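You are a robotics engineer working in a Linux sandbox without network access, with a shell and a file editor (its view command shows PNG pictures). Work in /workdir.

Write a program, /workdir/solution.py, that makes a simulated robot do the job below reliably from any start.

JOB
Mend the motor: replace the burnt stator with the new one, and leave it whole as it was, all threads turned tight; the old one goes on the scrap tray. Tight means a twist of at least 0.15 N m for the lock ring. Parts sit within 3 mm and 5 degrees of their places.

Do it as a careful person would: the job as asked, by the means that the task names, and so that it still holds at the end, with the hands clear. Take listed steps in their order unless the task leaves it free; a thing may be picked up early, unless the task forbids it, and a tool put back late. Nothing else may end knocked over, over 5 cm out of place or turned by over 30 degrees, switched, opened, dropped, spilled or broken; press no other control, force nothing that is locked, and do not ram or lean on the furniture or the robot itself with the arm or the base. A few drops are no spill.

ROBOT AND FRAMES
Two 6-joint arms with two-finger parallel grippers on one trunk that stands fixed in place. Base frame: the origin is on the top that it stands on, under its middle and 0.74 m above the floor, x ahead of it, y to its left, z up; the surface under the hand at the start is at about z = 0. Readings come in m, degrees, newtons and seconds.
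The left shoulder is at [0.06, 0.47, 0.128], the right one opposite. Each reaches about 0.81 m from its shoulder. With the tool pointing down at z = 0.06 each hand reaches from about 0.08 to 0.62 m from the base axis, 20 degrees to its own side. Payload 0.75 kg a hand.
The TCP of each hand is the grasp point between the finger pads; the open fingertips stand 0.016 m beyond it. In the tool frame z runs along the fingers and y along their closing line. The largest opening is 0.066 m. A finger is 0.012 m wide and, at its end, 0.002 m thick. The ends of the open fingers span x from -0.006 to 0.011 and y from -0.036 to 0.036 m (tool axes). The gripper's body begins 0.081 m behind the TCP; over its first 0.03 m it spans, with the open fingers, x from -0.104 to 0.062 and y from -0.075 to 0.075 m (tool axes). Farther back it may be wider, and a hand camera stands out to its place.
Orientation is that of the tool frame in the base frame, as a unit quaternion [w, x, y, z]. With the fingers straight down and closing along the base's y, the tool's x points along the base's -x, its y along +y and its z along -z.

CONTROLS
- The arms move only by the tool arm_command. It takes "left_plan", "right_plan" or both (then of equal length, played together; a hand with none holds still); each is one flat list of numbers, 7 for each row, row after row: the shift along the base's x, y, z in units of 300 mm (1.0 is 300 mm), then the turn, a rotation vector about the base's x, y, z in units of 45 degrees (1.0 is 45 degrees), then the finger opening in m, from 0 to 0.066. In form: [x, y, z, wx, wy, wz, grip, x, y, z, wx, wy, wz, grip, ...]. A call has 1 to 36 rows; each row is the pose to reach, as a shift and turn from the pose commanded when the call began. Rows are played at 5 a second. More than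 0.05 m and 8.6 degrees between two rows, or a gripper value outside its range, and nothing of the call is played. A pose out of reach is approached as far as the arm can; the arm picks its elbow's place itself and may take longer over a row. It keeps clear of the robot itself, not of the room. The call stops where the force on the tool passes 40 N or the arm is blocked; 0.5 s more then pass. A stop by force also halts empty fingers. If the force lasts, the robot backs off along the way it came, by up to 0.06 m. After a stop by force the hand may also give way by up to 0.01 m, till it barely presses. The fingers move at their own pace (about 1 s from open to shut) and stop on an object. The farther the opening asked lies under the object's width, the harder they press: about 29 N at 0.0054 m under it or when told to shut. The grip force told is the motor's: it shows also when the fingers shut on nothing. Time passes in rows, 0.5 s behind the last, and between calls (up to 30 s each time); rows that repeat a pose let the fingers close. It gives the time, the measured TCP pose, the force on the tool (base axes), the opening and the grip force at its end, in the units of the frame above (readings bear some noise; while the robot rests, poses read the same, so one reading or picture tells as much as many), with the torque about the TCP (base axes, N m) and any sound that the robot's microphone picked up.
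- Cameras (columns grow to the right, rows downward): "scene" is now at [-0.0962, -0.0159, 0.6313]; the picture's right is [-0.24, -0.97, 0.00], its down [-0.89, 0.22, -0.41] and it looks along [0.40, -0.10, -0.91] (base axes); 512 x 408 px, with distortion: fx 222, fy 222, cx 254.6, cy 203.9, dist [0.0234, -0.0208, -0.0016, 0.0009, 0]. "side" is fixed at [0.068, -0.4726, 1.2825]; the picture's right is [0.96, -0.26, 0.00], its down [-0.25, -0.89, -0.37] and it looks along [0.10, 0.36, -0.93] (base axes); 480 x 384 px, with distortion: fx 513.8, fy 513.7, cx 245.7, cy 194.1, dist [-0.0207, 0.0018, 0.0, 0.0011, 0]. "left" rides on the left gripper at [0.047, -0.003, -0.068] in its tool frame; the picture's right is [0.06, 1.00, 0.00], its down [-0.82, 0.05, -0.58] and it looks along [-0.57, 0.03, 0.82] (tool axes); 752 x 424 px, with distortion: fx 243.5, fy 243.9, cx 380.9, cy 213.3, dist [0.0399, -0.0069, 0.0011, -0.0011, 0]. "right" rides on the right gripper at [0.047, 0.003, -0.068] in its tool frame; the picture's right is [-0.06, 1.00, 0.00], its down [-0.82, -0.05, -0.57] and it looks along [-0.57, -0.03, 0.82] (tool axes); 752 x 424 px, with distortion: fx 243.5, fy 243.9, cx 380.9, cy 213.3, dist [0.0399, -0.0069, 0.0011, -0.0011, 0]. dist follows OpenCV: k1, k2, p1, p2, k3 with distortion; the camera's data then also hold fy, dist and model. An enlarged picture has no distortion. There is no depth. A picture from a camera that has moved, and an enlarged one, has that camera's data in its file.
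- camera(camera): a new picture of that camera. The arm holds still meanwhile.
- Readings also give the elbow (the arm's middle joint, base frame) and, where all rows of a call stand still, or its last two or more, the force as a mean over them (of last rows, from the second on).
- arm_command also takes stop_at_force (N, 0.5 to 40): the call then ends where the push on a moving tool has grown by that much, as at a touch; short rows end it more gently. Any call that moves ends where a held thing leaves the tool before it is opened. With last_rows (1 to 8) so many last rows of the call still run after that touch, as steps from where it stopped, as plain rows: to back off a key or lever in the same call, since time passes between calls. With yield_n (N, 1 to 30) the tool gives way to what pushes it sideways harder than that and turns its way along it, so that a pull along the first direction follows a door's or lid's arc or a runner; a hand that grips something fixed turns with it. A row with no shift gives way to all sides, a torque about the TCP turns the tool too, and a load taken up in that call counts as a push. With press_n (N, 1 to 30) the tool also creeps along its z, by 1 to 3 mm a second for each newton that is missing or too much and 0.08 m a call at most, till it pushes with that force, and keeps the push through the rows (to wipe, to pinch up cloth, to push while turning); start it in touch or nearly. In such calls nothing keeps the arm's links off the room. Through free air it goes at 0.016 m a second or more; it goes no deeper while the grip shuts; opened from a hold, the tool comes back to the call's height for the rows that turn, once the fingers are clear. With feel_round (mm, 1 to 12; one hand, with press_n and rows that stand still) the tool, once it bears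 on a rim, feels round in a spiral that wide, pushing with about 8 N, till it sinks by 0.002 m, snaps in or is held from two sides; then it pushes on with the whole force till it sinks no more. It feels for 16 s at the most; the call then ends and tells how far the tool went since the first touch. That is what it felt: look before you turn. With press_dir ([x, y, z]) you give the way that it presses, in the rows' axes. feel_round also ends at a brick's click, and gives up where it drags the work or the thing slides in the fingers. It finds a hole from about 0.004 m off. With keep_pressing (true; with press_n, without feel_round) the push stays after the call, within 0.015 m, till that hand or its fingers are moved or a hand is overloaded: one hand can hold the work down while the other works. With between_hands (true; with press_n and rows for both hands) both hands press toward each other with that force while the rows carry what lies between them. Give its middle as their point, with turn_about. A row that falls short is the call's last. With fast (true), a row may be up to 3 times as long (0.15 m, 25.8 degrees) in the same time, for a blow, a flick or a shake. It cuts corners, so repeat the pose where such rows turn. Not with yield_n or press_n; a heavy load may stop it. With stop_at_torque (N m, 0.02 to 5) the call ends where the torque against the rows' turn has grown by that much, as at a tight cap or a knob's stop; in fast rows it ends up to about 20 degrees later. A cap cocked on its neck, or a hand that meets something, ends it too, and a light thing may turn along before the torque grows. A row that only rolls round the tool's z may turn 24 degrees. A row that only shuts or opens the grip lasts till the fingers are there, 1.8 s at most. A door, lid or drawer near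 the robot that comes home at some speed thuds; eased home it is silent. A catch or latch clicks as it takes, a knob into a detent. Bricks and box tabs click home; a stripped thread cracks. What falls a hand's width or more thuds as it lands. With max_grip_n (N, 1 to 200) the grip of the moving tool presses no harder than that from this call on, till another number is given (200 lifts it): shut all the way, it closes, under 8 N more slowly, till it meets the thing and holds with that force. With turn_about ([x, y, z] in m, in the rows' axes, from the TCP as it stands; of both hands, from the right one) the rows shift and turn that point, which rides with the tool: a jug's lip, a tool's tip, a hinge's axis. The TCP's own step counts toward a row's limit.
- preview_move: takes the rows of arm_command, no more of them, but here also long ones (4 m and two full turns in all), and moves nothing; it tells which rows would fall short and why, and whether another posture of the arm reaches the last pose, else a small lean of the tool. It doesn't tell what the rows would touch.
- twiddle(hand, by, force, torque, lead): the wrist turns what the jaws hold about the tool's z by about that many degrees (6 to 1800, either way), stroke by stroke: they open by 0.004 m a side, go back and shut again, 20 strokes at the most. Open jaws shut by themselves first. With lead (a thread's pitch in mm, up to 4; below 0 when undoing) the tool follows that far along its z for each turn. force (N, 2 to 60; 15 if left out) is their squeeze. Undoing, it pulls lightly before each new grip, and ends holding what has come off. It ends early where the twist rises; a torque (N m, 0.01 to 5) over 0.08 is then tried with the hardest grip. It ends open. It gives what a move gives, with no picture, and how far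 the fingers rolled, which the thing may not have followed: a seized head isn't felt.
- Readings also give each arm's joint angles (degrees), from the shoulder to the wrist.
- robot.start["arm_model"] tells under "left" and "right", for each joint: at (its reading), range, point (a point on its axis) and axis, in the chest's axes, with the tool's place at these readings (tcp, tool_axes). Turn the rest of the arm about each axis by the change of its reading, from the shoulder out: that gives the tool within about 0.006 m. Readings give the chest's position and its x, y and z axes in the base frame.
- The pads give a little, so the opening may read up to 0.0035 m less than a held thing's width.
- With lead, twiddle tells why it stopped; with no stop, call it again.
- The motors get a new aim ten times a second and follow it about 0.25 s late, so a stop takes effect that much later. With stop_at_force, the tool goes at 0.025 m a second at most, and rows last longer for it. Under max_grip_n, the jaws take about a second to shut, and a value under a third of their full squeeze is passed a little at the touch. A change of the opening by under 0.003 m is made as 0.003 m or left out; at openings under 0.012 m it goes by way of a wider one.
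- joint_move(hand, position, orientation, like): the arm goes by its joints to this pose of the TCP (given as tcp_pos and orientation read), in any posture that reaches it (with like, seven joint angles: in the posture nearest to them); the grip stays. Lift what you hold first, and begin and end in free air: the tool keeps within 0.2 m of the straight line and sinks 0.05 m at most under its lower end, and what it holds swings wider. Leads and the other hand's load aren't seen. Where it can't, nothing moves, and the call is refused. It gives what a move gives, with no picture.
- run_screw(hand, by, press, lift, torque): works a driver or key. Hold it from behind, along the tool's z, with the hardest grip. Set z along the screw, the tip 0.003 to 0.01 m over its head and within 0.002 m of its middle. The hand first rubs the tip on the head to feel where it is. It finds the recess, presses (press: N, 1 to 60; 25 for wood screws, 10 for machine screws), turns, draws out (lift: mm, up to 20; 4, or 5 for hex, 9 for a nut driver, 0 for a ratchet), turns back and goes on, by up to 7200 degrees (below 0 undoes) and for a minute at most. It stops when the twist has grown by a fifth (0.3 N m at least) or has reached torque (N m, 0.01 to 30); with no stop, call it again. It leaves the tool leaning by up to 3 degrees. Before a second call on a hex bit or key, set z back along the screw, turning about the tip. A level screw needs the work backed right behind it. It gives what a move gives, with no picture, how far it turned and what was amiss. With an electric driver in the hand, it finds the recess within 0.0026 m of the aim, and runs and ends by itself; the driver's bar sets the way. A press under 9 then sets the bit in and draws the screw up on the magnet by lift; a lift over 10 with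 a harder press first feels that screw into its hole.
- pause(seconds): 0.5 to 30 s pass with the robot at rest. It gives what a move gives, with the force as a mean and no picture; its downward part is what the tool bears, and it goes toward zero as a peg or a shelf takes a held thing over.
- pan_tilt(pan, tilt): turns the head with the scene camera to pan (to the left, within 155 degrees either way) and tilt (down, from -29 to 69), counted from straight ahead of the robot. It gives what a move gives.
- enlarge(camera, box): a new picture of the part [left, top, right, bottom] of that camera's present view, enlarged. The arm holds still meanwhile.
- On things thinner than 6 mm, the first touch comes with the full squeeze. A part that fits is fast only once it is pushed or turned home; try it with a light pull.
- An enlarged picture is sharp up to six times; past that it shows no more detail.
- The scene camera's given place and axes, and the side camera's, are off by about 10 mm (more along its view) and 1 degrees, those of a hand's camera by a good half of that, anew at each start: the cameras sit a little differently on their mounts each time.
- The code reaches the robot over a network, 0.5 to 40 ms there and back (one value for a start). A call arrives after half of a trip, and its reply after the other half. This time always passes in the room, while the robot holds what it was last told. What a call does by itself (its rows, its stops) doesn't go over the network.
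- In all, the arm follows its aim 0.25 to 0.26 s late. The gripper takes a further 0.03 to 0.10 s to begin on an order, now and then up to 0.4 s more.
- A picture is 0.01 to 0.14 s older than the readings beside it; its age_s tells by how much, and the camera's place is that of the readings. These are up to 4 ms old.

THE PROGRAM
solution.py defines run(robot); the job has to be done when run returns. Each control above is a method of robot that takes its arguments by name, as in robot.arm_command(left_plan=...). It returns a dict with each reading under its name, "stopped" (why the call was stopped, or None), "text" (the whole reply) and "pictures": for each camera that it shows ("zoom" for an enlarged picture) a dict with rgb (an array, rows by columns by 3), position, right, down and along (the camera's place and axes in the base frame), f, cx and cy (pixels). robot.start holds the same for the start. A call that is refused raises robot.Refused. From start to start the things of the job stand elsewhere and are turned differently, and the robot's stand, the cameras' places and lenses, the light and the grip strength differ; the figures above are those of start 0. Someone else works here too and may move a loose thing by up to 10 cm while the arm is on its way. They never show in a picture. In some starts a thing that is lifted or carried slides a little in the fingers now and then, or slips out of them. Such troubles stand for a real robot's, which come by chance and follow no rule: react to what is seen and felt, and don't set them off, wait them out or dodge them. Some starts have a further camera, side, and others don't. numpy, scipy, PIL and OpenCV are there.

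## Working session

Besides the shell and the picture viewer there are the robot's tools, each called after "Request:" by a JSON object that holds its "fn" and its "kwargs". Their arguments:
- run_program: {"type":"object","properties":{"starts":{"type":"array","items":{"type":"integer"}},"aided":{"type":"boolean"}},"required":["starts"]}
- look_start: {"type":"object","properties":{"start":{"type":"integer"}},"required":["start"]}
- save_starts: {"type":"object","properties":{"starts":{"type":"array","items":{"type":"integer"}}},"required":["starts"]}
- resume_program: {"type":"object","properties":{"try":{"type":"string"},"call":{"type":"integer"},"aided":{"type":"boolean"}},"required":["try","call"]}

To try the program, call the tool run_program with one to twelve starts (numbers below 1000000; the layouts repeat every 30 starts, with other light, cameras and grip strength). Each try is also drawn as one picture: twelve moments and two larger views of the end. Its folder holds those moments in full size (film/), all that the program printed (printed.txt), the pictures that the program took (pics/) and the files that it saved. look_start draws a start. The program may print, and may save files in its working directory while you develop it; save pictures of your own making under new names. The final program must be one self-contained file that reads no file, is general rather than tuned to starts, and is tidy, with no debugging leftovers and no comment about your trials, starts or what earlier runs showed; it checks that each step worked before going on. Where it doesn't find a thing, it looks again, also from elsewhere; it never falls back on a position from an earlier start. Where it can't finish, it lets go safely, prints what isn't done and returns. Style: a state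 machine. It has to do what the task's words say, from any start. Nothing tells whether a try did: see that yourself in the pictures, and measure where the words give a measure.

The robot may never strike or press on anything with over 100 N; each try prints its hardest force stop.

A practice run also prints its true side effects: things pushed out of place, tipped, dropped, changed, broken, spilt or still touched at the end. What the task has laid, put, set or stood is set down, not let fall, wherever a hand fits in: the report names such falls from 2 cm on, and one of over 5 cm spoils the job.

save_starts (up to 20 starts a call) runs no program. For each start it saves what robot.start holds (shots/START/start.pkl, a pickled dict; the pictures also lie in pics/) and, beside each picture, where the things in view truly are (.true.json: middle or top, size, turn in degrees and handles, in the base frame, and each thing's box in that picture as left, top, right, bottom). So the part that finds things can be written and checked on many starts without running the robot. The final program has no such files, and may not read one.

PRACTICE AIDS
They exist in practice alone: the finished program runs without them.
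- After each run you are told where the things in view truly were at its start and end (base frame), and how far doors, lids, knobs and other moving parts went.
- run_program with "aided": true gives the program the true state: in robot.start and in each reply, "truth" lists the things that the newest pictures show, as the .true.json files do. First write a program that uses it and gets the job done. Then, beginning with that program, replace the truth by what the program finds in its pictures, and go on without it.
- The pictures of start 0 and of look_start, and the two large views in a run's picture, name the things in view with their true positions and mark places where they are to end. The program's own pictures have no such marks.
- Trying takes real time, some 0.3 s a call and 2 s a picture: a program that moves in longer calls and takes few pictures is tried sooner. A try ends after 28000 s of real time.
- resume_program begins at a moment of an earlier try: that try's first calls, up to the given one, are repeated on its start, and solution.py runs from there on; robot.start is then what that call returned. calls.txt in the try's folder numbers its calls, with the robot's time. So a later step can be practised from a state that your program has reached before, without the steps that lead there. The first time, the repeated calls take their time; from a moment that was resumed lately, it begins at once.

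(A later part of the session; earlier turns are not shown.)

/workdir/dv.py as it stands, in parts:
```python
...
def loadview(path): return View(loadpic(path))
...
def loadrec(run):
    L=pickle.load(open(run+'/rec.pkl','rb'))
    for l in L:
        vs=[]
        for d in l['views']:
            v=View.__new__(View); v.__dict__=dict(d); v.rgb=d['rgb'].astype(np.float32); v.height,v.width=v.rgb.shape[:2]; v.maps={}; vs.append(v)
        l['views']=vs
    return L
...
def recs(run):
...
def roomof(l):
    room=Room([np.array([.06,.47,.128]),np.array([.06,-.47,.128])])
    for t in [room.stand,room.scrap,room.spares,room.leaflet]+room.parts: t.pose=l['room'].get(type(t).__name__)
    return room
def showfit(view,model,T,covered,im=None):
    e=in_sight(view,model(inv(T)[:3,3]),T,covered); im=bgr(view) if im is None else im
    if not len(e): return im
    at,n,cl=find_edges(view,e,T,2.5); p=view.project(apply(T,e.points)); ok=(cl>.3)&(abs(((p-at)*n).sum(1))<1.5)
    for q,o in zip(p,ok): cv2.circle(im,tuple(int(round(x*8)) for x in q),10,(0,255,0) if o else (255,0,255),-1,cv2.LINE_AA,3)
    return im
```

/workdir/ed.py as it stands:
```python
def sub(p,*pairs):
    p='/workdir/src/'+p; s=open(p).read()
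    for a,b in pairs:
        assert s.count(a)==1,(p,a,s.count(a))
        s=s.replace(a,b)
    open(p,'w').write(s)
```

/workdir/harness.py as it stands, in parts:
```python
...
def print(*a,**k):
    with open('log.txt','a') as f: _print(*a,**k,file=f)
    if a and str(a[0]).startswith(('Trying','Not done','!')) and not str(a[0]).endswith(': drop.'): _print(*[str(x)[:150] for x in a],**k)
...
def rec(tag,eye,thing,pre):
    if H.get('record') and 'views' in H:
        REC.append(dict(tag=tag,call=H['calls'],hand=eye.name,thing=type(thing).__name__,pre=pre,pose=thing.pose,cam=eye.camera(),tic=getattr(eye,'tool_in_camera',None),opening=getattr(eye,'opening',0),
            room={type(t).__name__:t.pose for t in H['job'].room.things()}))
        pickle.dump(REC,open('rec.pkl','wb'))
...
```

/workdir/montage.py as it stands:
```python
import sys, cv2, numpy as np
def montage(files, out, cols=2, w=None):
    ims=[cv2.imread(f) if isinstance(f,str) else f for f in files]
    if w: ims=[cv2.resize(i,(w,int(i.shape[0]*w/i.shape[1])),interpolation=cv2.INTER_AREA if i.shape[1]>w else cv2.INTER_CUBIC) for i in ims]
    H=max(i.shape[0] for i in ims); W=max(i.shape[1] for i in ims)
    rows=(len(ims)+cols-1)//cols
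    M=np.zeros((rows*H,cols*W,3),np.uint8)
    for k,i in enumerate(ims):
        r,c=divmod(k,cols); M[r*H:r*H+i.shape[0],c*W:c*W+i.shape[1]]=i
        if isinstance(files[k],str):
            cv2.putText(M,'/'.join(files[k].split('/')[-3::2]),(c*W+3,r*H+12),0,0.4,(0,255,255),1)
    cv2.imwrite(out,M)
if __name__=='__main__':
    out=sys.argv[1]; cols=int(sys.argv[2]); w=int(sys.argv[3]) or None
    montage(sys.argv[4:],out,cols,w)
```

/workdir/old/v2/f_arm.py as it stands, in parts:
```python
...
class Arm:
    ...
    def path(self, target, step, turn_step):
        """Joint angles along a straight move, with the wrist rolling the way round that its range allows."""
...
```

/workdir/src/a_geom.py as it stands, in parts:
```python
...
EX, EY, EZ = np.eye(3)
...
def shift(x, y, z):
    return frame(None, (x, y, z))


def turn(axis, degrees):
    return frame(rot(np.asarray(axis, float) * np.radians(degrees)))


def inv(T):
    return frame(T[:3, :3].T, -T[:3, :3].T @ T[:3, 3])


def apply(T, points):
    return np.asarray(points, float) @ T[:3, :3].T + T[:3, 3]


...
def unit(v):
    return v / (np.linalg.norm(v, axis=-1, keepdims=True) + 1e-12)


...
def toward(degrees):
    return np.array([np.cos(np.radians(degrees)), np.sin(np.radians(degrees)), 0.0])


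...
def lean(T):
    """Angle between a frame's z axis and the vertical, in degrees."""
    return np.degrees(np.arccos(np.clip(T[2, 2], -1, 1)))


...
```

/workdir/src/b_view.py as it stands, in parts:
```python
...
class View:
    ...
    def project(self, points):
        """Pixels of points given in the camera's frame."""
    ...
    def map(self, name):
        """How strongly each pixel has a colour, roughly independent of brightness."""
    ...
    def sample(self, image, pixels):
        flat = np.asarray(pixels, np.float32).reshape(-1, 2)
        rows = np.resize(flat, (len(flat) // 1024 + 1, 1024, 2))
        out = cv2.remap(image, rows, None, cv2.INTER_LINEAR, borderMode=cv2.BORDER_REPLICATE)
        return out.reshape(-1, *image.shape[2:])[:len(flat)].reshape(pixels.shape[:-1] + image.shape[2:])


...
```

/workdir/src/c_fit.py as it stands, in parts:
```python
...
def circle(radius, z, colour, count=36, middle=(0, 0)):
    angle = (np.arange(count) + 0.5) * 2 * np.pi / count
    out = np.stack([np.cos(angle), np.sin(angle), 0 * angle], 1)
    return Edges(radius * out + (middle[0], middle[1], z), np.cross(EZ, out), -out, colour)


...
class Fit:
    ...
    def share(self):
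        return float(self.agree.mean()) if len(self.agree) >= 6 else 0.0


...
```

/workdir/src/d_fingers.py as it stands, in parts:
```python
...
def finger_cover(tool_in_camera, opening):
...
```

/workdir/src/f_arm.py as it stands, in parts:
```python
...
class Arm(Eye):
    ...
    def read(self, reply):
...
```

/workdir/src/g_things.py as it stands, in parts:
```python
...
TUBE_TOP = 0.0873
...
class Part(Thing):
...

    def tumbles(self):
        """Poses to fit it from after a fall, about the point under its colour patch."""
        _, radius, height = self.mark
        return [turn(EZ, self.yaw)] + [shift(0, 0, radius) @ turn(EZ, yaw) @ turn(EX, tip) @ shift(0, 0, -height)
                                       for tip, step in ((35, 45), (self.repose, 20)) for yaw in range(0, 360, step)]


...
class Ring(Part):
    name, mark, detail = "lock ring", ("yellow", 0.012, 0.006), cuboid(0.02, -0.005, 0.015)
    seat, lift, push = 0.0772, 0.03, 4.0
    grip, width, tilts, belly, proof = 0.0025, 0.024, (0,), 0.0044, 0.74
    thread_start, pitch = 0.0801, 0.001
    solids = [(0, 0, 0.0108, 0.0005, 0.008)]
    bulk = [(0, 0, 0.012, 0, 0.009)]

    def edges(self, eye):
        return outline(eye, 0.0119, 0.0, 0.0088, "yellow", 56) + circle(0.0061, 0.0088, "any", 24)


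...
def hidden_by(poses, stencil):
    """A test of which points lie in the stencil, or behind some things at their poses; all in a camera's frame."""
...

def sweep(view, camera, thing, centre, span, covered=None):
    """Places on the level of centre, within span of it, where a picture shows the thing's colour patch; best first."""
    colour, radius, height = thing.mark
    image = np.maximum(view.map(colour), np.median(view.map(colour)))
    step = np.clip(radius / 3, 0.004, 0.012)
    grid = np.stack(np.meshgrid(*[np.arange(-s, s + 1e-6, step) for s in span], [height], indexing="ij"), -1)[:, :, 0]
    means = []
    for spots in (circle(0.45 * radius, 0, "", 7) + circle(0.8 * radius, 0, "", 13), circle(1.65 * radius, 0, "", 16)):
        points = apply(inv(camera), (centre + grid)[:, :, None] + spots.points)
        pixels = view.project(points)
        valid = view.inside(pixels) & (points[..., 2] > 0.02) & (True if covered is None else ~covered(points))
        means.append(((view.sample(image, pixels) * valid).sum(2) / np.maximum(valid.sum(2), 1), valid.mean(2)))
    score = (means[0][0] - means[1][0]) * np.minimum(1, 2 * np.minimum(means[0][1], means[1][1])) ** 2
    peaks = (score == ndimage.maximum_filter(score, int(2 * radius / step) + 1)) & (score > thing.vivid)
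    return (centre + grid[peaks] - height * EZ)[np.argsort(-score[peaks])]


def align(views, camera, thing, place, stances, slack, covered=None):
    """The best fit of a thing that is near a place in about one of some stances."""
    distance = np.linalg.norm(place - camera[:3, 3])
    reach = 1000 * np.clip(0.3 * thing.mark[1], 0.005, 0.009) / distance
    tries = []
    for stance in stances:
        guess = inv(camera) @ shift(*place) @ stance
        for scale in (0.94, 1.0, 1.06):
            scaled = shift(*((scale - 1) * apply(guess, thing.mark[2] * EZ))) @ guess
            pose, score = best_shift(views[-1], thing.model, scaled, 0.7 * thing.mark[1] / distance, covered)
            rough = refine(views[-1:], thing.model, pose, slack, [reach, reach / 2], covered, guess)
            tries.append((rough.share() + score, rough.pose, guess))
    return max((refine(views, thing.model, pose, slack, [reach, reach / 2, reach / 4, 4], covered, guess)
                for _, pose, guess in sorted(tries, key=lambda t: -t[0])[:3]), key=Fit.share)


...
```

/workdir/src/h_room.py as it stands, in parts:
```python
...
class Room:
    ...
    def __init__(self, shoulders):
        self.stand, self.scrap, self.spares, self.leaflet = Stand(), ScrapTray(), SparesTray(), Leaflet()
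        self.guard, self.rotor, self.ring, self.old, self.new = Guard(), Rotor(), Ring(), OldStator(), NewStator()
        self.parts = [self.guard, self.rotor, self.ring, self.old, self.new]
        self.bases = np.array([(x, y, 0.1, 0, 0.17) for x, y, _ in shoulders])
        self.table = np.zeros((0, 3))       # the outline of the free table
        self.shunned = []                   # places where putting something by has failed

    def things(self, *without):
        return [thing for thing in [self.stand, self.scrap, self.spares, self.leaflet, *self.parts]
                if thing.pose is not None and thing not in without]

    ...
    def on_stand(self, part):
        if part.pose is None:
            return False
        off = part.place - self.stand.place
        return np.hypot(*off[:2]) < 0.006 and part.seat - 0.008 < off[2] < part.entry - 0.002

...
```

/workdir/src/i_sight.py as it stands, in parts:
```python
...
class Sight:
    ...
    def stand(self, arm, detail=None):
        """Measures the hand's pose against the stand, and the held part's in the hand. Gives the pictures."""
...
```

View /workdir/v/a.png

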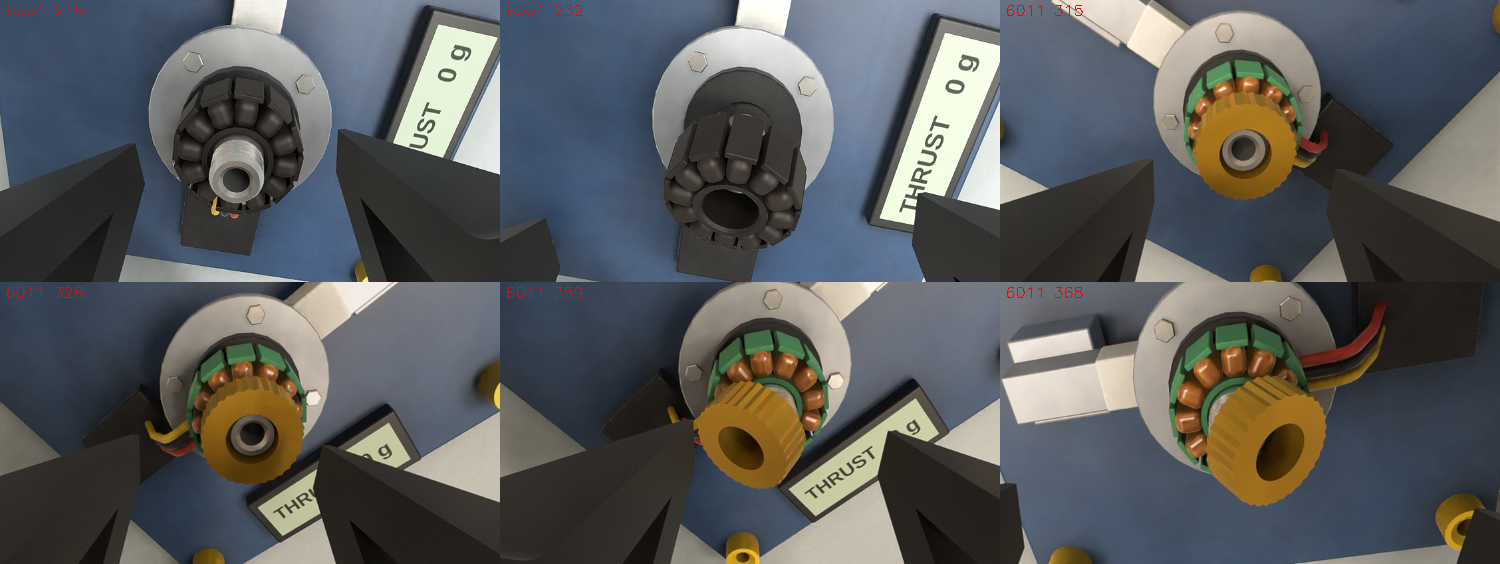

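```bash
cd /workdir && cat src/b_view.py | sed -n 1,70p; cat > t_x.py <<'EOF'
from dv import *
ims=[]
for run in ('runs/070_start6011','runs/070_start6001'):
  for l in recs(run):
    if l['tag']=='search' and l['call']>230 and l['hand']!='scene' and l['pre'] is not None and abs(l['pose']-l['pre']).max()>1e-6 and l['thing'] in('Ring','OldStator') and (l['call']>360 or '6001' in run):
        room=roomof(l); part=room.ring if l['thing']=='Ring' else room.old
        v=loadview(l['files'][0]); T=inv(l['cam'])@l['pose']; p=v.project(apply(T,np.array([0,0,.005])))
        im=showfit(v,part.model,T,None); im=cv2.copyMakeBorder(im,60,60,80,80,0)
        c=im[int(p[1]):int(p[1])+120,int(p[0]):int(p[0])+160]; c=cv2.resize(c,None,fx=2.3,fy=2.3); cv2.putText(c,f"{run[-4:]} {l['call']} {lean(l['pose']):.0f}",(3,15),0,.5,(0,0,255)); ims.append(c); print(run,l['call'],l['pose'][:3,3],lean(l['pose']))
ims=ims[:12]; ims+= [0*ims[0]]*(-len(ims)%4)
cv2.imwrite('v/a.png',np.vstack([np.hstack(ims[i:i+4]) for i in range(0,len(ims),4)]))
EOF
python3 t_x.py
```

```text
# ---------------------------------------------------------------- pictures

class View:
    """A picture with its lens, its camera's nominal place, and colour maps."""

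    def __init__(self, picture):
        self.rgb = np.asarray(picture["rgb"], np.float32)[..., :3]
        self.height, self.width = self.rgb.shape[:2]
        self.focal = np.array([picture["f"], picture.get("fy", picture["f"])], float)
        self.centre = np.array([picture["cx"], picture["cy"]], float)
        self.dist = np.array(picture.get("dist", np.zeros(5)), float)
        axes = np.array([picture["right"], picture["down"], picture["along"]], float).T
        u, _, vt = np.linalg.svd(axes)
        self.pose = frame(u @ vt, picture["position"])
        self.maps = {}

    def project(self, points):
        """Pixels of points given in the camera's frame."""
        points = np.asarray(points, float)
        depth = np.maximum(points[..., 2], 1e-3)
        x, y = np.clip(points[..., 0] / depth, -2.2, 2.2), np.clip(points[..., 1] / depth, -2.2, 2.2)
        k1, k2, p1, p2, k3 = self.dist
        r2 = x * x + y * y
        s2 = np.minimum(r2, 3.5)
        gain = 1 + s2 * (k1 + s2 * (k2 + s2 * k3))
        xd = x * gain + 2 * p1 * x * y + p2 * (r2 + 2 * x * x)
        yd = y * gain + p1 * (r2 + 2 * y * y) + 2 * p2 * x * y
        return np.stack([xd, yd], -1) * self.focal + self.centre

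    def rays(self, pixels):
        """Directions, in the camera's frame and of depth 1, through pixels."""
        pixels = np.asarray(pixels, float)
        ray = np.concatenate([(pixels - self.centre) / self.focal, np.ones(pixels.shape[:-1] + (1,))], -1)
        for _ in range(6):
            ray[..., :2] += (pixels - self.project(ray)) / self.focal
        return ray

    def inside(self, pixels, margin=2.0):
        return ((pixels[..., 0] > margin) & (pixels[..., 0] < self.width - 1 - margin)
                & (pixels[..., 1] > margin) & (pixels[..., 1] < self.height - 1 - margin))

    def map(self, name):
        """How strongly each pixel has a colour, roughly independent of brightness."""
        if name not in self.maps:
            r, g, b = np.moveaxis(cv2.GaussianBlur(self.rgb, (0, 0), 0.7), -1, 0)
            level = (r + g + b) / 3 + 25
            self.maps[name] = {
                "any": lambda: 2 * np.sqrt(np.stack([r, g, b], -1) / 255 + 0.02),
                "yellow": lambda: (np.minimum(r, 1.3 * g) - b) / level,
                "blue": lambda: (b - r) / level - 0.5 * np.sqrt(level / 255),
                "teal": lambda: (np.minimum(g, 1.25 * b) - r) / level,
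                "green": lambda: (g - r) / level,
                "orange": lambda: np.clip(np.minimum(r - g, 1.5 * (g - b)) / level, 0, 0.5),
                "copper": lambda: np.sqrt(r / 60),
                "coil": lambda: (np.minimum(np.maximum(r, g), 1.5 * g) - b) / level,
                "red": lambda: (r - 1.5 * g) / level,
                "dark": lambda: -np.sqrt(np.maximum(np.maximum(r, g), b) / 255) * 1.5,
            }[name]().astype(np.float32)
        return self.maps[name]

    def sample(self, image, pixels):
        flat = np.asarray(pixels, np.float32).reshape(-1, 2)
        rows = np.resize(flat, (len(flat) // 1024 + 1, 1024, 2))
        out = cv2.remap(image, rows, None, cv2.INTER_LINEAR, borderMode=cv2.BORDER_REPLICATE)
        return out.reshape(-1, *image.shape[2:])[:len(flat)].reshape(pixels.shape[:-1] + image.shape[2:])


class Stencil:
    """Directions in which a camera's view is blocked. Called with points of its frame, it tells which lie there."""
runs/070_start6011 454 [ 0.2775 -0.3234  0.01  ] 100.13405379186067
runs/070_start6011 477 [ 0.2267 -0.2601 -0.0023] 97.00774081346755
runs/070_start6011 499 [ 0.2254 -0.2575 -0.0009] 96.65232549781108
runs/070_start6011 527 [ 0.2256 -0.2577 -0.0007] 96.55424503236391
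runs/070_start6011 538 [ 0.2045 -0.2821  0.0077] 89.97779448577982
runs/070_start6011 579 [0.319  0.0057 0.0263] 100.82402277292509
runs/070_start6001 325 [0.2672 0.0195 0.0071] 0.0
runs/070_start6001 478 [-0.0399  0.0025  0.0089] 47.906837309508695
```

View /workdir/v/a.png

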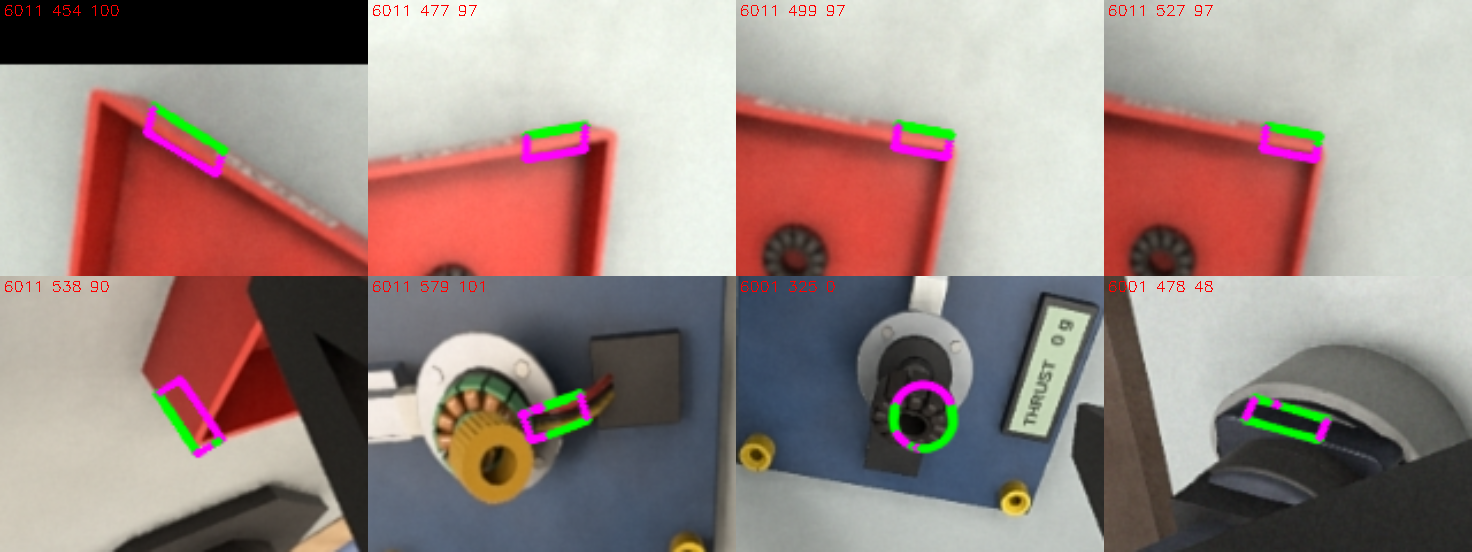

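```bash
cd /workdir && cat > t_x.py <<'EOF'
from dv import *
src=open('src/g_things.py').read(); s=src[src.index('def sweep'):src.index('def align')].replace('def sweep','def sweep2').replace("return (centre + grid[peaks] - height * EZ)[np.argsort(-score[peaks])]","return (centre + grid[peaks] - height * EZ), score[peaks]"); exec(s)
out={}
for run in sorted(glob.glob('runs/0[4-7]*'))[::-1]:
  if not os.path.exists(run+'/rec.pkl'): continue
  try: L=recs(run)
  except Exception as e: continue
  for l in L:
    if l['tag']=='search' and l['pose'] is not None and (l['pre'] is None or abs(l['pose']-l['pre']).max()>1e-6) and l['thing'] in('Ring',):
        room=roomof(l); part=room.ring
        v=loadview(l['files'][0]); c=l['pose'][:3,3]*(1,1,0)
        p,sc=sweep2(v,l['cam'],part,c,(.03,.03))
        out.setdefault((l['hand']=='scene',lean(l['pose'])>20),[]).append((round(float(sc.max(initial=0)),2),run[5:],l['call']))
for k,v in out.items():
    v.sort(); print(k,len(v),v[:14],'... median',v[len(v)//2])
EOF
python3 t_x.py
```

```text
(False, np.False_) 104 [(0.22, '055_start96', 283), (0.52, '047_start69', 308), (0.54, '045_start36', 385), (0.62, '044_start15', 417), (0.62, '055_start109', 279), (0.62, '070_start6028', 305), (0.63, '070_start6011', 279), (0.63, '072_start6011', 280), (0.64, '045_start9', 433), (0.64, '046_start47', 279), (0.64, '047_start79', 285), (0.64, '070_start6009', 276), (0.65, '041_start3', 308), (0.65, '045_start33', 220)] ... median (0.71, '045_start10', 315)
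(True, np.False_) 2 [(0.49, '070_start6011', 382), (0.51, '070_start6011', 397)] ... median (0.51, '070_start6011', 397)
(False, np.True_) 11 [(0.07, '070_start6011', 454), (0.08, '070_start6011', 538), (0.1, '070_start6011', 477), (0.12, '070_start6011', 499), (0.12, '070_start6011', 527), (0.4, '070_start6011', 579), (0.61, '041_start3', 267), (0.65, '045_start44', 296), (0.67, '045_start44', 234), (0.76, '044_start18', 206), (0.79, '044_start16', 182)] ... median (0.4, '070_start6011', 579)
(True, np.True_) 1 [(0.5, '070_start6011', 574)] ... median (0.5, '070_start6011', 574)
```

```bash
cd /workdir && cat > t_e.py <<'EOF'
from ed import sub
sub('g_things.py',
("""    def tumbles(self):
        \"\"\"Poses to fit it from after a fall, about the point under its colour patch.\"\"\"
""","""    def perches(self):
        \"\"\"Poses to fit it from when it hangs on the tube's top, about that.\"\"\"
        hanging = shift(0, 0, self.entry - TUBE_TOP - 0.004) @ turn(EZ, self.yaw)
        return [hanging] + [turn(toward(way), tip) @ hanging for tip in (14, 28) for way in range(0, 360, 45)]

    def tumbles(self):
        \"\"\"Poses to fit it from after a fall, about the point under its colour patch.\"\"\"
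"""),
("""    thread_start, pitch = 0.0801, 0.001
""","""    vivid, thread_start, pitch = 0.16, 0.0801, 0.001
"""))
EOF
python3 t_e.py; cat > t_x.py <<'EOF'
from dv import *
import time
ims=[]
def test(run,l,name):
    room=roomof(l); part=getattr(room,name); views=[loadview(f) for f in l['files']]
    cam=l['cam']; top=apply(room.stand.pose,TUBE_TOP*EZ)
    poses={o:inv(cam)@o.pose for o in room.things(part) if o.solids}
    hid=hidden_by(poses,finger_cover(l['tic'],l['opening']))
    t=time.time(); fit=align(views,cam,part,top,part.perches(),[.003]*3+[10]*3,hid); P=cam@fit.pose
    print(run,l['call'],name,'share %.2f shown %.2f'%(fit.share(),fit.shown),(P[:3,3]-top)*1000,'lean %.0f'%lean(P),'%.1fs'%(time.time()-t))
    ims.append(cv2.resize(showfit(views[-1],part.model,fit.pose,hid),(500,282)))
for run,call,name in (('runs/070_start6001',232,'old'),('runs/070_start6011',368,'ring'),('runs/070_start6011',359,'ring'),('runs/070_start6001',218,'old'),('runs/070_start6011',328,'ring'),('runs/070_start6011',328,'rotor')):
    test(run,[l for l in recs(run) if l['call']==call][-1],name)
ims+= [0*ims[0]]*(-len(ims)%3)
cv2.imwrite('v/a.png',np.vstack([np.hstack(ims[i:i+3]) for i in range(0,len(ims),3)]))
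EOF
python3 t_x.py; grep -B1 -A3 "== RECOVER" runs/0[4-7]*/log.txt | grep -E "stand: " | cut -c1-90 | head -40
```

```text
runs/070_start6001 232 old share 0.55 shown 1.00 [-0.7945 -0.8869 -3.2364] lean 28 1.8s
runs/070_start6011 368 ring share 0.97 shown 1.00 [ 2.7454  1.4988 -2.4125] lean 36 1.5s
runs/070_start6011 359 ring share 0.94 shown 1.00 [ 2.9515  0.451  -2.3881] lean 36 1.4s
runs/070_start6001 218 old share 0.16 shown 1.00 [-9.9835 -8.5212 -3.7637] lean 26 1.7s
runs/070_start6011 328 ring share 0.88 shown 1.00 [ 0.0974 -0.5665 -6.1562] lean 0 1.5s
runs/070_start6011 328 rotor share 0.20 shown 0.80 [ -3.4418  -3.5867 -11.14  ] lean 18 1.4s
runs/045_start10/log.txt-  [78] stand: 0.89/2 corr [-0.8  0.  -0. ] [ 0.1 -0.3 -0. ] thrus
runs/045_start10/log.txt-  [80] stand: 0.89/2 corr [ 0.4 -0.2 -0. ] [-0.   0.2 -0. ] thrus
runs/045_start16/log.txt-  [85] stand: 0.90/2 corr [0.4 0.5 0.2] [-0.  -0.   0.1] thrust s
runs/045_start18/log.txt-  [281] stand: 0.91/2 corr [-0.7  1.5  0.2] [-0.3 -0.2  0.1] thru
runs/045_start18/log.txt-  [283] stand: 0.91/2 corr [-0.2  0.2 -0.1] [-0. -0.  0.] thrust 
runs/045_start31/log.txt-  [47] stand: 0.79/2 corr [0.  1.3 1.2] [ 0.1  0.1 -0. ] thrust s
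runs/045_start31/log.txt-  [49] stand: 0.82/2 corr [-0.2  0.1 -0.4] [-0.1 -0.1 -0. ] thrus
runs/045_start31/log.txt-  [112] stand: 0.90/2 corr [ 0.5 -1.2  0.1] [ 0.8  0.4 -0. ] thru
runs/045_start31/log.txt-  [127] stand: 0.78/2 corr [-0.7  0.6  0.3] [ 0.1 -0.2  0.1] thru
runs/045_start31/log.txt-  [141] stand: 0.77/2 corr [-0.2  0.4  0.2] [ 0.2 -0.2  0. ] thru
runs/045_start31/log.txt-  [155] stand: 0.79/2 corr [-0.9  1.   0.3] [ 0.2 -0.4 -0. ] thru
runs/045_start31/log.txt-  [169] stand: 0.78/2 corr [-0.2  0.6  0.3] [ 0.1 -0.3 -0. ] thru
runs/045_start33/log.txt-  [88] stand: 0.92/2 corr [0.2 0.  0.2] [-0.2  0.1  0.1] thrust s
runs/045_start33/log.txt-  [90] stand: 0.94/2 corr [-0.4 -0.4 -0.3] [ 0.  -0.  -0.1] thrus
runs/045_start33/log.txt-  [214] stand: 0.91/2 corr [-1.   1.3  0.5] [-0.3  0.3  0. ] thru
runs/045_start33/log.txt-  [216] stand: 0.91/2 corr [-0.6 -0.3 -0.3] [ 0.  -0.1 -0. ] thru
runs/045_start36/log.txt-  [189] stand: 0.94/2 corr [ 0.2 -1.5 -0.1] [-0.3  0.5 -0. ] thru
runs/045_start36/log.txt-  [191] stand: 0.93/2 corr [ 0.  -0.3 -0.1] [ 0.1 -0.   0.1] thru
runs/045_start36/log.txt-  [271] stand: 0.94/2 corr [-0.2  0.1  0.4] [-0.  0.  0.] thrust 
runs/045_start36/log.txt-  [273] stand: 0.94/2 corr [ 0.3  0.1 -0.1] [ 0.  0. -0.] thrust 
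runs/045_start44/log.txt-  [209] stand: 0.92/2 corr [-0.9  0.9  0.6] [ 0.1  0.1 -0.2] thru
runs/045_start44/log.txt-  [211] stand: 0.90/2 corr [-0.1 -0.  -0.1] [0. 0. 0.] thrust sta
runs/045_start44/log.txt-  [225] stand: 0.92/2 corr [ 0.  -0.2 -0. ] [-0. -0.  0.] thrust 
runs/045_start44/log.txt-  [227] stand: 0.90/2 corr [-0.2  0.  -0.1] [0. 0. 0.] thrust sta
runs/045_start44/log.txt-  [257] stand: 0.91/2 corr [0.3 0.1 0.1] [ 0.   0.  -0.1] thrust 
runs/045_start44/log.txt-  [273] stand: 0.92/2 corr [0.2 0.3 0.1] [-0.  0.  0.] thrust sta
runs/045_start44/log.txt-  [275] stand: 0.92/2 corr [-0.2  0.  -0.1] [0. 0. 0.] thrust sta
runs/045_start44/log.txt-  [289] stand: 0.91/2 corr [ 0.3 -0.6 -0. ] [ 0.  -0.1 -0.1] thru
runs/045_start44/log.txt-  [291] stand: 0.89/2 corr [-0.2  0.1 -0.1] [-0.  0.  0.] thrust 
runs/045_start9/log.txt-  [46] stand: 0.83/2 corr [ 1.4 -2.1 -0.4] [ 0.6 -0.2 -0.2] thrust
runs/045_start9/log.txt-  [48] stand: 0.82/2 corr [ 0.1  1.1 -0.1] [-0.4 -0.1  0.1] thrust
runs/045_start9/log.txt-  [218] stand: 0.92/2 corr [ 0.3 -0.1  0.5] [ 0.1 -0.1 -0. ] thrus
runs/045_start9/log.txt-  [220] stand: 0.91/2 corr [ 0.1 -0.2 -0.5] [ 0.  0. -0.] thrust s
runs/046_start42/log.txt-  [42] stand: 0.85/2 corr [ 0.4  0.5 -0.2] [-0.1  0.1  0. ] thrus
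runs/046_start49/log.txt-  [289] stand: 0.91/2 corr [-0.3  0.1 -0.1] [ 0.   0.  -0.1] thru
runs/046_start49/log.txt-  [313] stand: 0.91/2 corr [ 0.  -0.  -0.1] [0.  0.  0.1] thrust 
runs/046_start49/log.txt-  [335] stand: 0.91/2 corr [-0.1 -0.3  0. ] [-0.  0.  0.] thrust 
runs/047_start66/log.txt-  [75] stand: 0.93/2 corr [ 0.2 -0.8  0.1] [-0.2  0.2  0. ] thrus
runs/047_start74/log.txt-  [589] stand: 0.84/2 corr [0.7 0.2 0.2] [0.2 0.1 0. ] thrust sta
runs/054_start72/log.txt-  [71] stand: 0.74/2 corr [0.5 1.1 0.2] [-0.1 -0.1  0. ] thrust s
```

View /workdir/v/a.png

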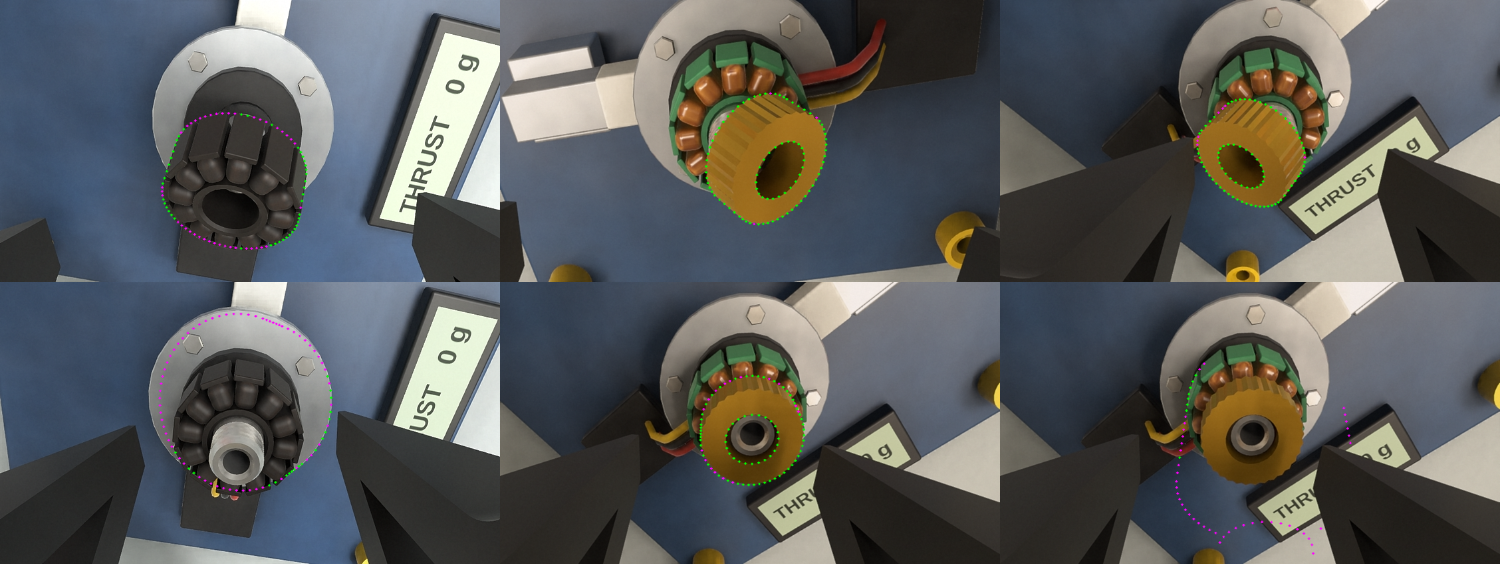

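```bash
cd /workdir && cat > t_x.py <<'EOF'
from dv import *
import time
res=[]
def bright(view,T):
    front = 0.0055 * unit(inv(T)[:3, 3] * (1, 1, 0))
    top=view.project(apply(T, front + np.array([0.081, 0.082, 0.083])[:, None] * EZ))
    mid=view.project(apply(T, front + np.array([0.069, 0.07, 0.071])[:, None] * EZ))
    disc=view.project(apply(T,circle(.021,.055,'',24).points))
    f=lambda p:-view.sample(view.map('dark'),p)
    return f(top).mean()/np.percentile(f(disc),75), f(mid).mean()/np.percentile(f(disc),75)
def test(run,l,name):
    room=roomof(l); part=getattr(room,name); views=[loadview(f) for f in l['files']]
    cam=l['cam']; top=apply(room.stand.pose,TUBE_TOP*EZ)
    poses={o:inv(cam)@o.pose for o in room.things(part) if o.solids}
    hid=hidden_by(poses,finger_cover(l['tic'],l['opening']))
    fit=align(views,cam,part,top,part.perches(),[.003]*3+[10]*3,hid); P=cam@fit.pose
    print(run,l['call'],name,'share %.2f shown %.2f'%(fit.share(),fit.shown),'d %.1f'%np.linalg.norm((P[:3,3]-top)*1000),'lean %.0f'%lean(P),np.round(bright(views[-1],inv(cam)@room.stand.pose),2),'held' if l['opening']<.032 else '')
test('runs/070_start6001',[l for l in recs('runs/070_start6001') if l['call']==232][-1],'old')
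n=0
for run in sorted(glob.glob('runs/0[4-7]*'))[::-1]:
  if not os.path.exists(run+'/rec.pkl'): continue
  try: L=recs(run)
  except Exception as e: continue
  first=True
  for l in L:
    if l['tag']=='stand' and len(l['files'])==2:
        room=roomof(l)
        if not any(room.on_stand(p) for p in room.parts) and (first or l['opening']>.032):
            first=False; n+=1; test(run,l,'old')
  if n>60: break
EOF
python3 t_x.py
```

```text
runs/070_start6001 232 old share 0.55 shown 1.00 d 3.4 lean 28 [0.56 0.56] 
runs/072_start6013 244 old share 0.51 shown 0.56 d 6.2 lean 35 [0.98 0.82] held
runs/072_start6011 236 old share 0.51 shown 0.65 d 13.7 lean 57 [0.86 0.84] held
runs/072_start6005 254 old share 0.74 shown 0.51 d 5.7 lean 15 [0.81 0.6 ] held
runs/072_start6003 261 old share 0.83 shown 0.46 d 6.3 lean 19 [0.86 0.62] held
runs/070_start6028 261 old share 0.76 shown 0.44 d 5.3 lean 20 [0.65 0.61] held
runs/070_start6023 238 old share 0.20 shown 0.64 d 13.8 lean 50 [0.76 0.67] held
runs/070_start6019 251 old share 0.34 shown 0.55 d 6.5 lean 7 [0.87 0.85] held
runs/070_start6017 248 old share 0.38 shown 0.38 d 5.4 lean 27 [0.9  0.76] held
runs/070_start6015 224 old share 0.74 shown 0.42 d 7.2 lean 21 [0.81 0.76] held
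runs/070_start6013 256 old share 0.77 shown 0.54 d 10.9 lean 14 [0.84 0.76] held
runs/070_start6011 243 old share 0.58 shown 0.31 d 6.1 lean 49 [0.65 0.64] held
runs/070_start6009 233 old share 0.61 shown 0.33 d 10.7 lean 41 [0.85 0.75] held
runs/070_start6007 238 old share 0.78 shown 0.40 d 8.4 lean 22 [0.62 0.61] held
runs/070_start6005 238 old share 0.79 shown 0.49 d 5.0 lean 23 [0.84 0.66] held
runs/070_start6003 270 old share 0.78 shown 0.45 d 6.4 lean 18 [0.71 0.61] held
runs/070_start6001 232 old share 0.55 shown 1.00 d 3.4 lean 28 [0.56 0.56] 
runs/067_start3018 238 old share 0.45 shown 0.56 d 10.3 lean 58 [0.69 0.73] held
runs/055_start97 235 old share 0.23 shown 0.56 d 4.2 lean 13 [0.63 0.69] held
runs/055_start96 230 old share 0.71 shown 0.35 d 6.8 lean 17 [0.65 0.69] held
runs/055_start95 234 old share 0.80 shown 0.39 d 7.3 lean 19 [0.68 0.6 ] held
runs/055_start93 258 old share 0.42 shown 0.64 d 10.6 lean 51 [0.7  0.66] held
runs/055_start91 247 old share 0.74 shown 0.45 d 4.9 lean 21 [0.77 0.7 ] held
runs/055_start90 238 old share 0.10 shown 0.74 d 9.8 lean 16 [0.65 0.75] held
runs/055_start71 233 old share 0.08 shown 0.70 d 8.7 lean 17 [0.96 0.89] held
runs/055_start109 236 old share 0.74 shown 0.45 d 5.9 lean 19 [0.74 0.79] held
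runs/055_start107 227 old share 0.69 shown 0.44 d 10.3 lean 21 [0.78 0.74] held
runs/055_start105 226 old share 0.49 shown 0.55 d 5.9 lean 19 [0.78 0.71] held
runs/055_start102 245 old share 0.11 shown 0.71 d 10.7 lean 27 [0.83 0.68] held
runs/055_start100 235 old share 0.31 shown 0.62 d 6.0 lean 24 [0.79 0.71] held
runs/054_start99 222 old share 0.69 shown 0.42 d 7.8 lean 27 [0.64 0.65] held
runs/054_start96 234 old share 0.71 shown 0.46 d 8.1 lean 17 [0.66 0.72] held
runs/054_start77 226 old share 0.76 shown 0.45 d 7.1 lean 20 [0.81 0.79] held
runs/054_start73 260 old share 0.56 shown 0.40 d 8.4 lean 22 [1.05 0.83] held
runs/054_start72 249 old share 0.24 shown 0.56 d 2.8 lean 17 [0.78 0.79] held
runs/054_start71 245 old share 0.24 shown 0.74 d 10.4 lean 20 [0.97 0.87] held
runs/054_start68 229 old share 0.75 shown 0.45 d 9.6 lean 22 [0.78 0.74] held
runs/054_start67 234 old share 0.51 shown 0.54 d 8.8 lean 55 [0.66 0.67] held
runs/054_start65 225 old share 0.80 shown 0.39 d 6.3 lean 19 [0.66 0.59] held
runs/054_start64 241 old share 0.32 shown 0.65 d 9.8 lean 38 [0.64 0.67] held
runs/054_start62 234 old share 0.36 shown 0.65 d 9.2 lean 22 [0.83 0.82] held
runs/054_start104 245 old share 0.55 shown 0.58 d 11.9 lean 53 [0.76 0.71] held
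runs/052_start66 516 old share 0.42 shown 0.48 d 7.8 lean 31 [0.65 0.65] held
runs/047_start79 243 old share 0.69 shown 0.32 d 9.0 lean 46 [0.84 0.81] held
runs/047_start78 241 old share 0.45 shown 0.64 d 13.4 lean 55 [0.7  0.69] held
runs/047_start76 250 old share 0.13 shown 0.68 d 10.2 lean 16 [0.66 0.58] held
runs/047_start75 238 old share 0.49 shown 0.42 d 4.8 lean 27 [0.9  0.84] held
runs/047_start74 240 old share 0.17 shown 0.67 d 7.9 lean 5 [0.86 0.67] held
runs/047_start70 251 old share 0.12 shown 0.68 d 10.6 lean 19 [0.68 0.64] held
runs/047_start69 261 old share 0.67 shown 0.52 d 6.4 lean 18 [0.7  0.69] held
runs/047_start63 243 old share 0.22 shown 0.64 d 9.1 lean 19 [0.63 0.58] held
runs/047_start61 234 old share 0.17 shown 0.67 d 4.4 lean 35 [0.96 0.83] held
runs/047_start60 235 old share 0.28 shown 0.63 d 10.7 lean 15 [0.67 0.68] held
runs/047_start41 234 old share 0.35 shown 0.69 d 11.6 lean 19 [0.95 0.83] held
runs/046_start49 239 old share 0.75 shown 0.45 d 5.2 lean 20 [0.72 0.73] held
runs/046_start47 238 old share 0.77 shown 0.46 d 6.3 lean 23 [0.91 0.82] held
runs/046_start46 239 old share 0.66 shown 0.54 d 9.3 lean 55 [0.69 0.66] held
runs/046_start43 238 old share 0.73 shown 0.37 d 12.8 lean 46 [1.1  0.93] held
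runs/046_start42 268 old share 0.09 shown 0.70 d 10.2 lean 14 [0.8  0.72] held
runs/046_start41 291 old share 0.36 shown 0.51 d 8.6 lean 31 [1.06 0.93] held
runs/046_start38 242 old share 0.57 shown 0.52 d 4.5 lean 23 [0.6  0.52] held
runs/046_start37 230 old share 0.56 shown 0.63 d 12.5 lean 56 [0.74 0.73] held
```

```bash
cd /workdir && for r in runs/05[4-9]* runs/06* runs/07*; do [ -f $r/log.txt ] && grep -A1 "locate: False" $r/log.txt | grep -B1 -E "grip:|settle" | grep "locate" | sed "s|^|$r |" | cut -c1-150; done; echo; cat runs/05[4-9]*/log.txt runs/06*/log.txt runs/07*/log.txt | grep -E "locate: True" | grep -E "lock ring \[.* (7[6-9]|8[0-2])\.[0-9]? *\]" | awk '{print substr($4,1,4)}' | sort -n | uniq -c | head -12
```

```text
      1 0.55
      1 0.78
      1 0.79
      2 0.80
      4 0.81
      5 0.82
     11 0.83
      9 0.84
      8 0.85
     21 0.86
     25 0.87
     42 0.88
```

```bash
cd /workdir && grep -E -B3 -A3 "locate: True 0.55.*lock ring" runs/05[4-9]*/log.txt runs/06*/log.txt runs/07*/log.txt | cut -c1-330
```

```text
runs/054_start73/log.txt-  [355] grip: 221 tilt 0 w 0.024 hold [-0.1  0.5 -0.9] r tip=[311.1 -51.   81.2] roll=150 lean=[-0.2  0.3] F=[4.9 6.6 0.6] w=0.0223 part=[311.3 -51.5  80.2] lean 0.0 yaw -12.4
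runs/054_start73/log.txt--10:0.09/0.5 -20:0.10/0.3 -30:0.05/0.4 -40:0.05/0.7 -50:0.05/0.2 -60:0.09/0.3 -70:0.09/0.8 -80:0.08/0.9 -90:0.09/1.2 -100:0.14/1.3 -110:0.08/1.5 -120:0.09/1.2 -130:0.08/1.3 -140:0.09/1.6 -150:0.09/1.8 -160:0.12/1.5 -170:0.13/1.5 -180:0.09/1.7 -190:0.08/1.7 -200:0.10/1.8 -210:0.11/2.0 -220:0.10/1.9 -230:0
runs/054_start73/log.txt-  [392] stand: 0.80/2 corr [-0.3  0.1  0.1] [-0.1  0.  -0. ] thrust stand [311.3 -51.5   0. ] yaw -12.1 <true 2 bel 1>
runs/054_start73/log.txt:  [392] locate: True 0.55/7 shown 1.00 lock ring [311.3 -51.5  82.2] yaw 47.6 <true 2 bel 1> moved [-1.3  0.4  2.5]
runs/054_start73/log.txt-  [397] grip: 161 tilt 0 w 0.024 hold [-0.2  0.5 -0.1] r tip=[311.2 -51.   84.1] roll=150 lean=[-0.4  0.1] F=[-2.6 -3.9 -0.2] w=0.0221 part=[311.3 -51.5  82.2] lean 0.0 yaw 47.6
runs/054_start73/log.txt--10:0.06/0.3 -20:0.09/0.2 -30:0.10/0.4 -40:0.08/0.7 -50:0.08/0.6 -60:0.07/0.9 -70:0.09/1.0 -80:0.13/1.0 -90:0.14/1.2 -100:0.09/1.1 -110:0.15/1.3 -120:0.13/1.5 -130:0.11/1.6 -140:0.09/1.7 -150:0.15/1.8 -160:0.15/1.7 -170:0.12/1.7 -180:0.08/1.9 -190:0.12/1.7 -200:0.14/1.7 -210:0.11/1.7 -220:0.14/1.5 -230:0
runs/054_start73/log.txt-  [434] stand: 0.83/2 corr [-0.1 -0.1 -0.1] [-0.1  0.   0.1] thrust stand [311.3 -51.5   0. ] yaw -12.1 <true 2 bel 1>
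```

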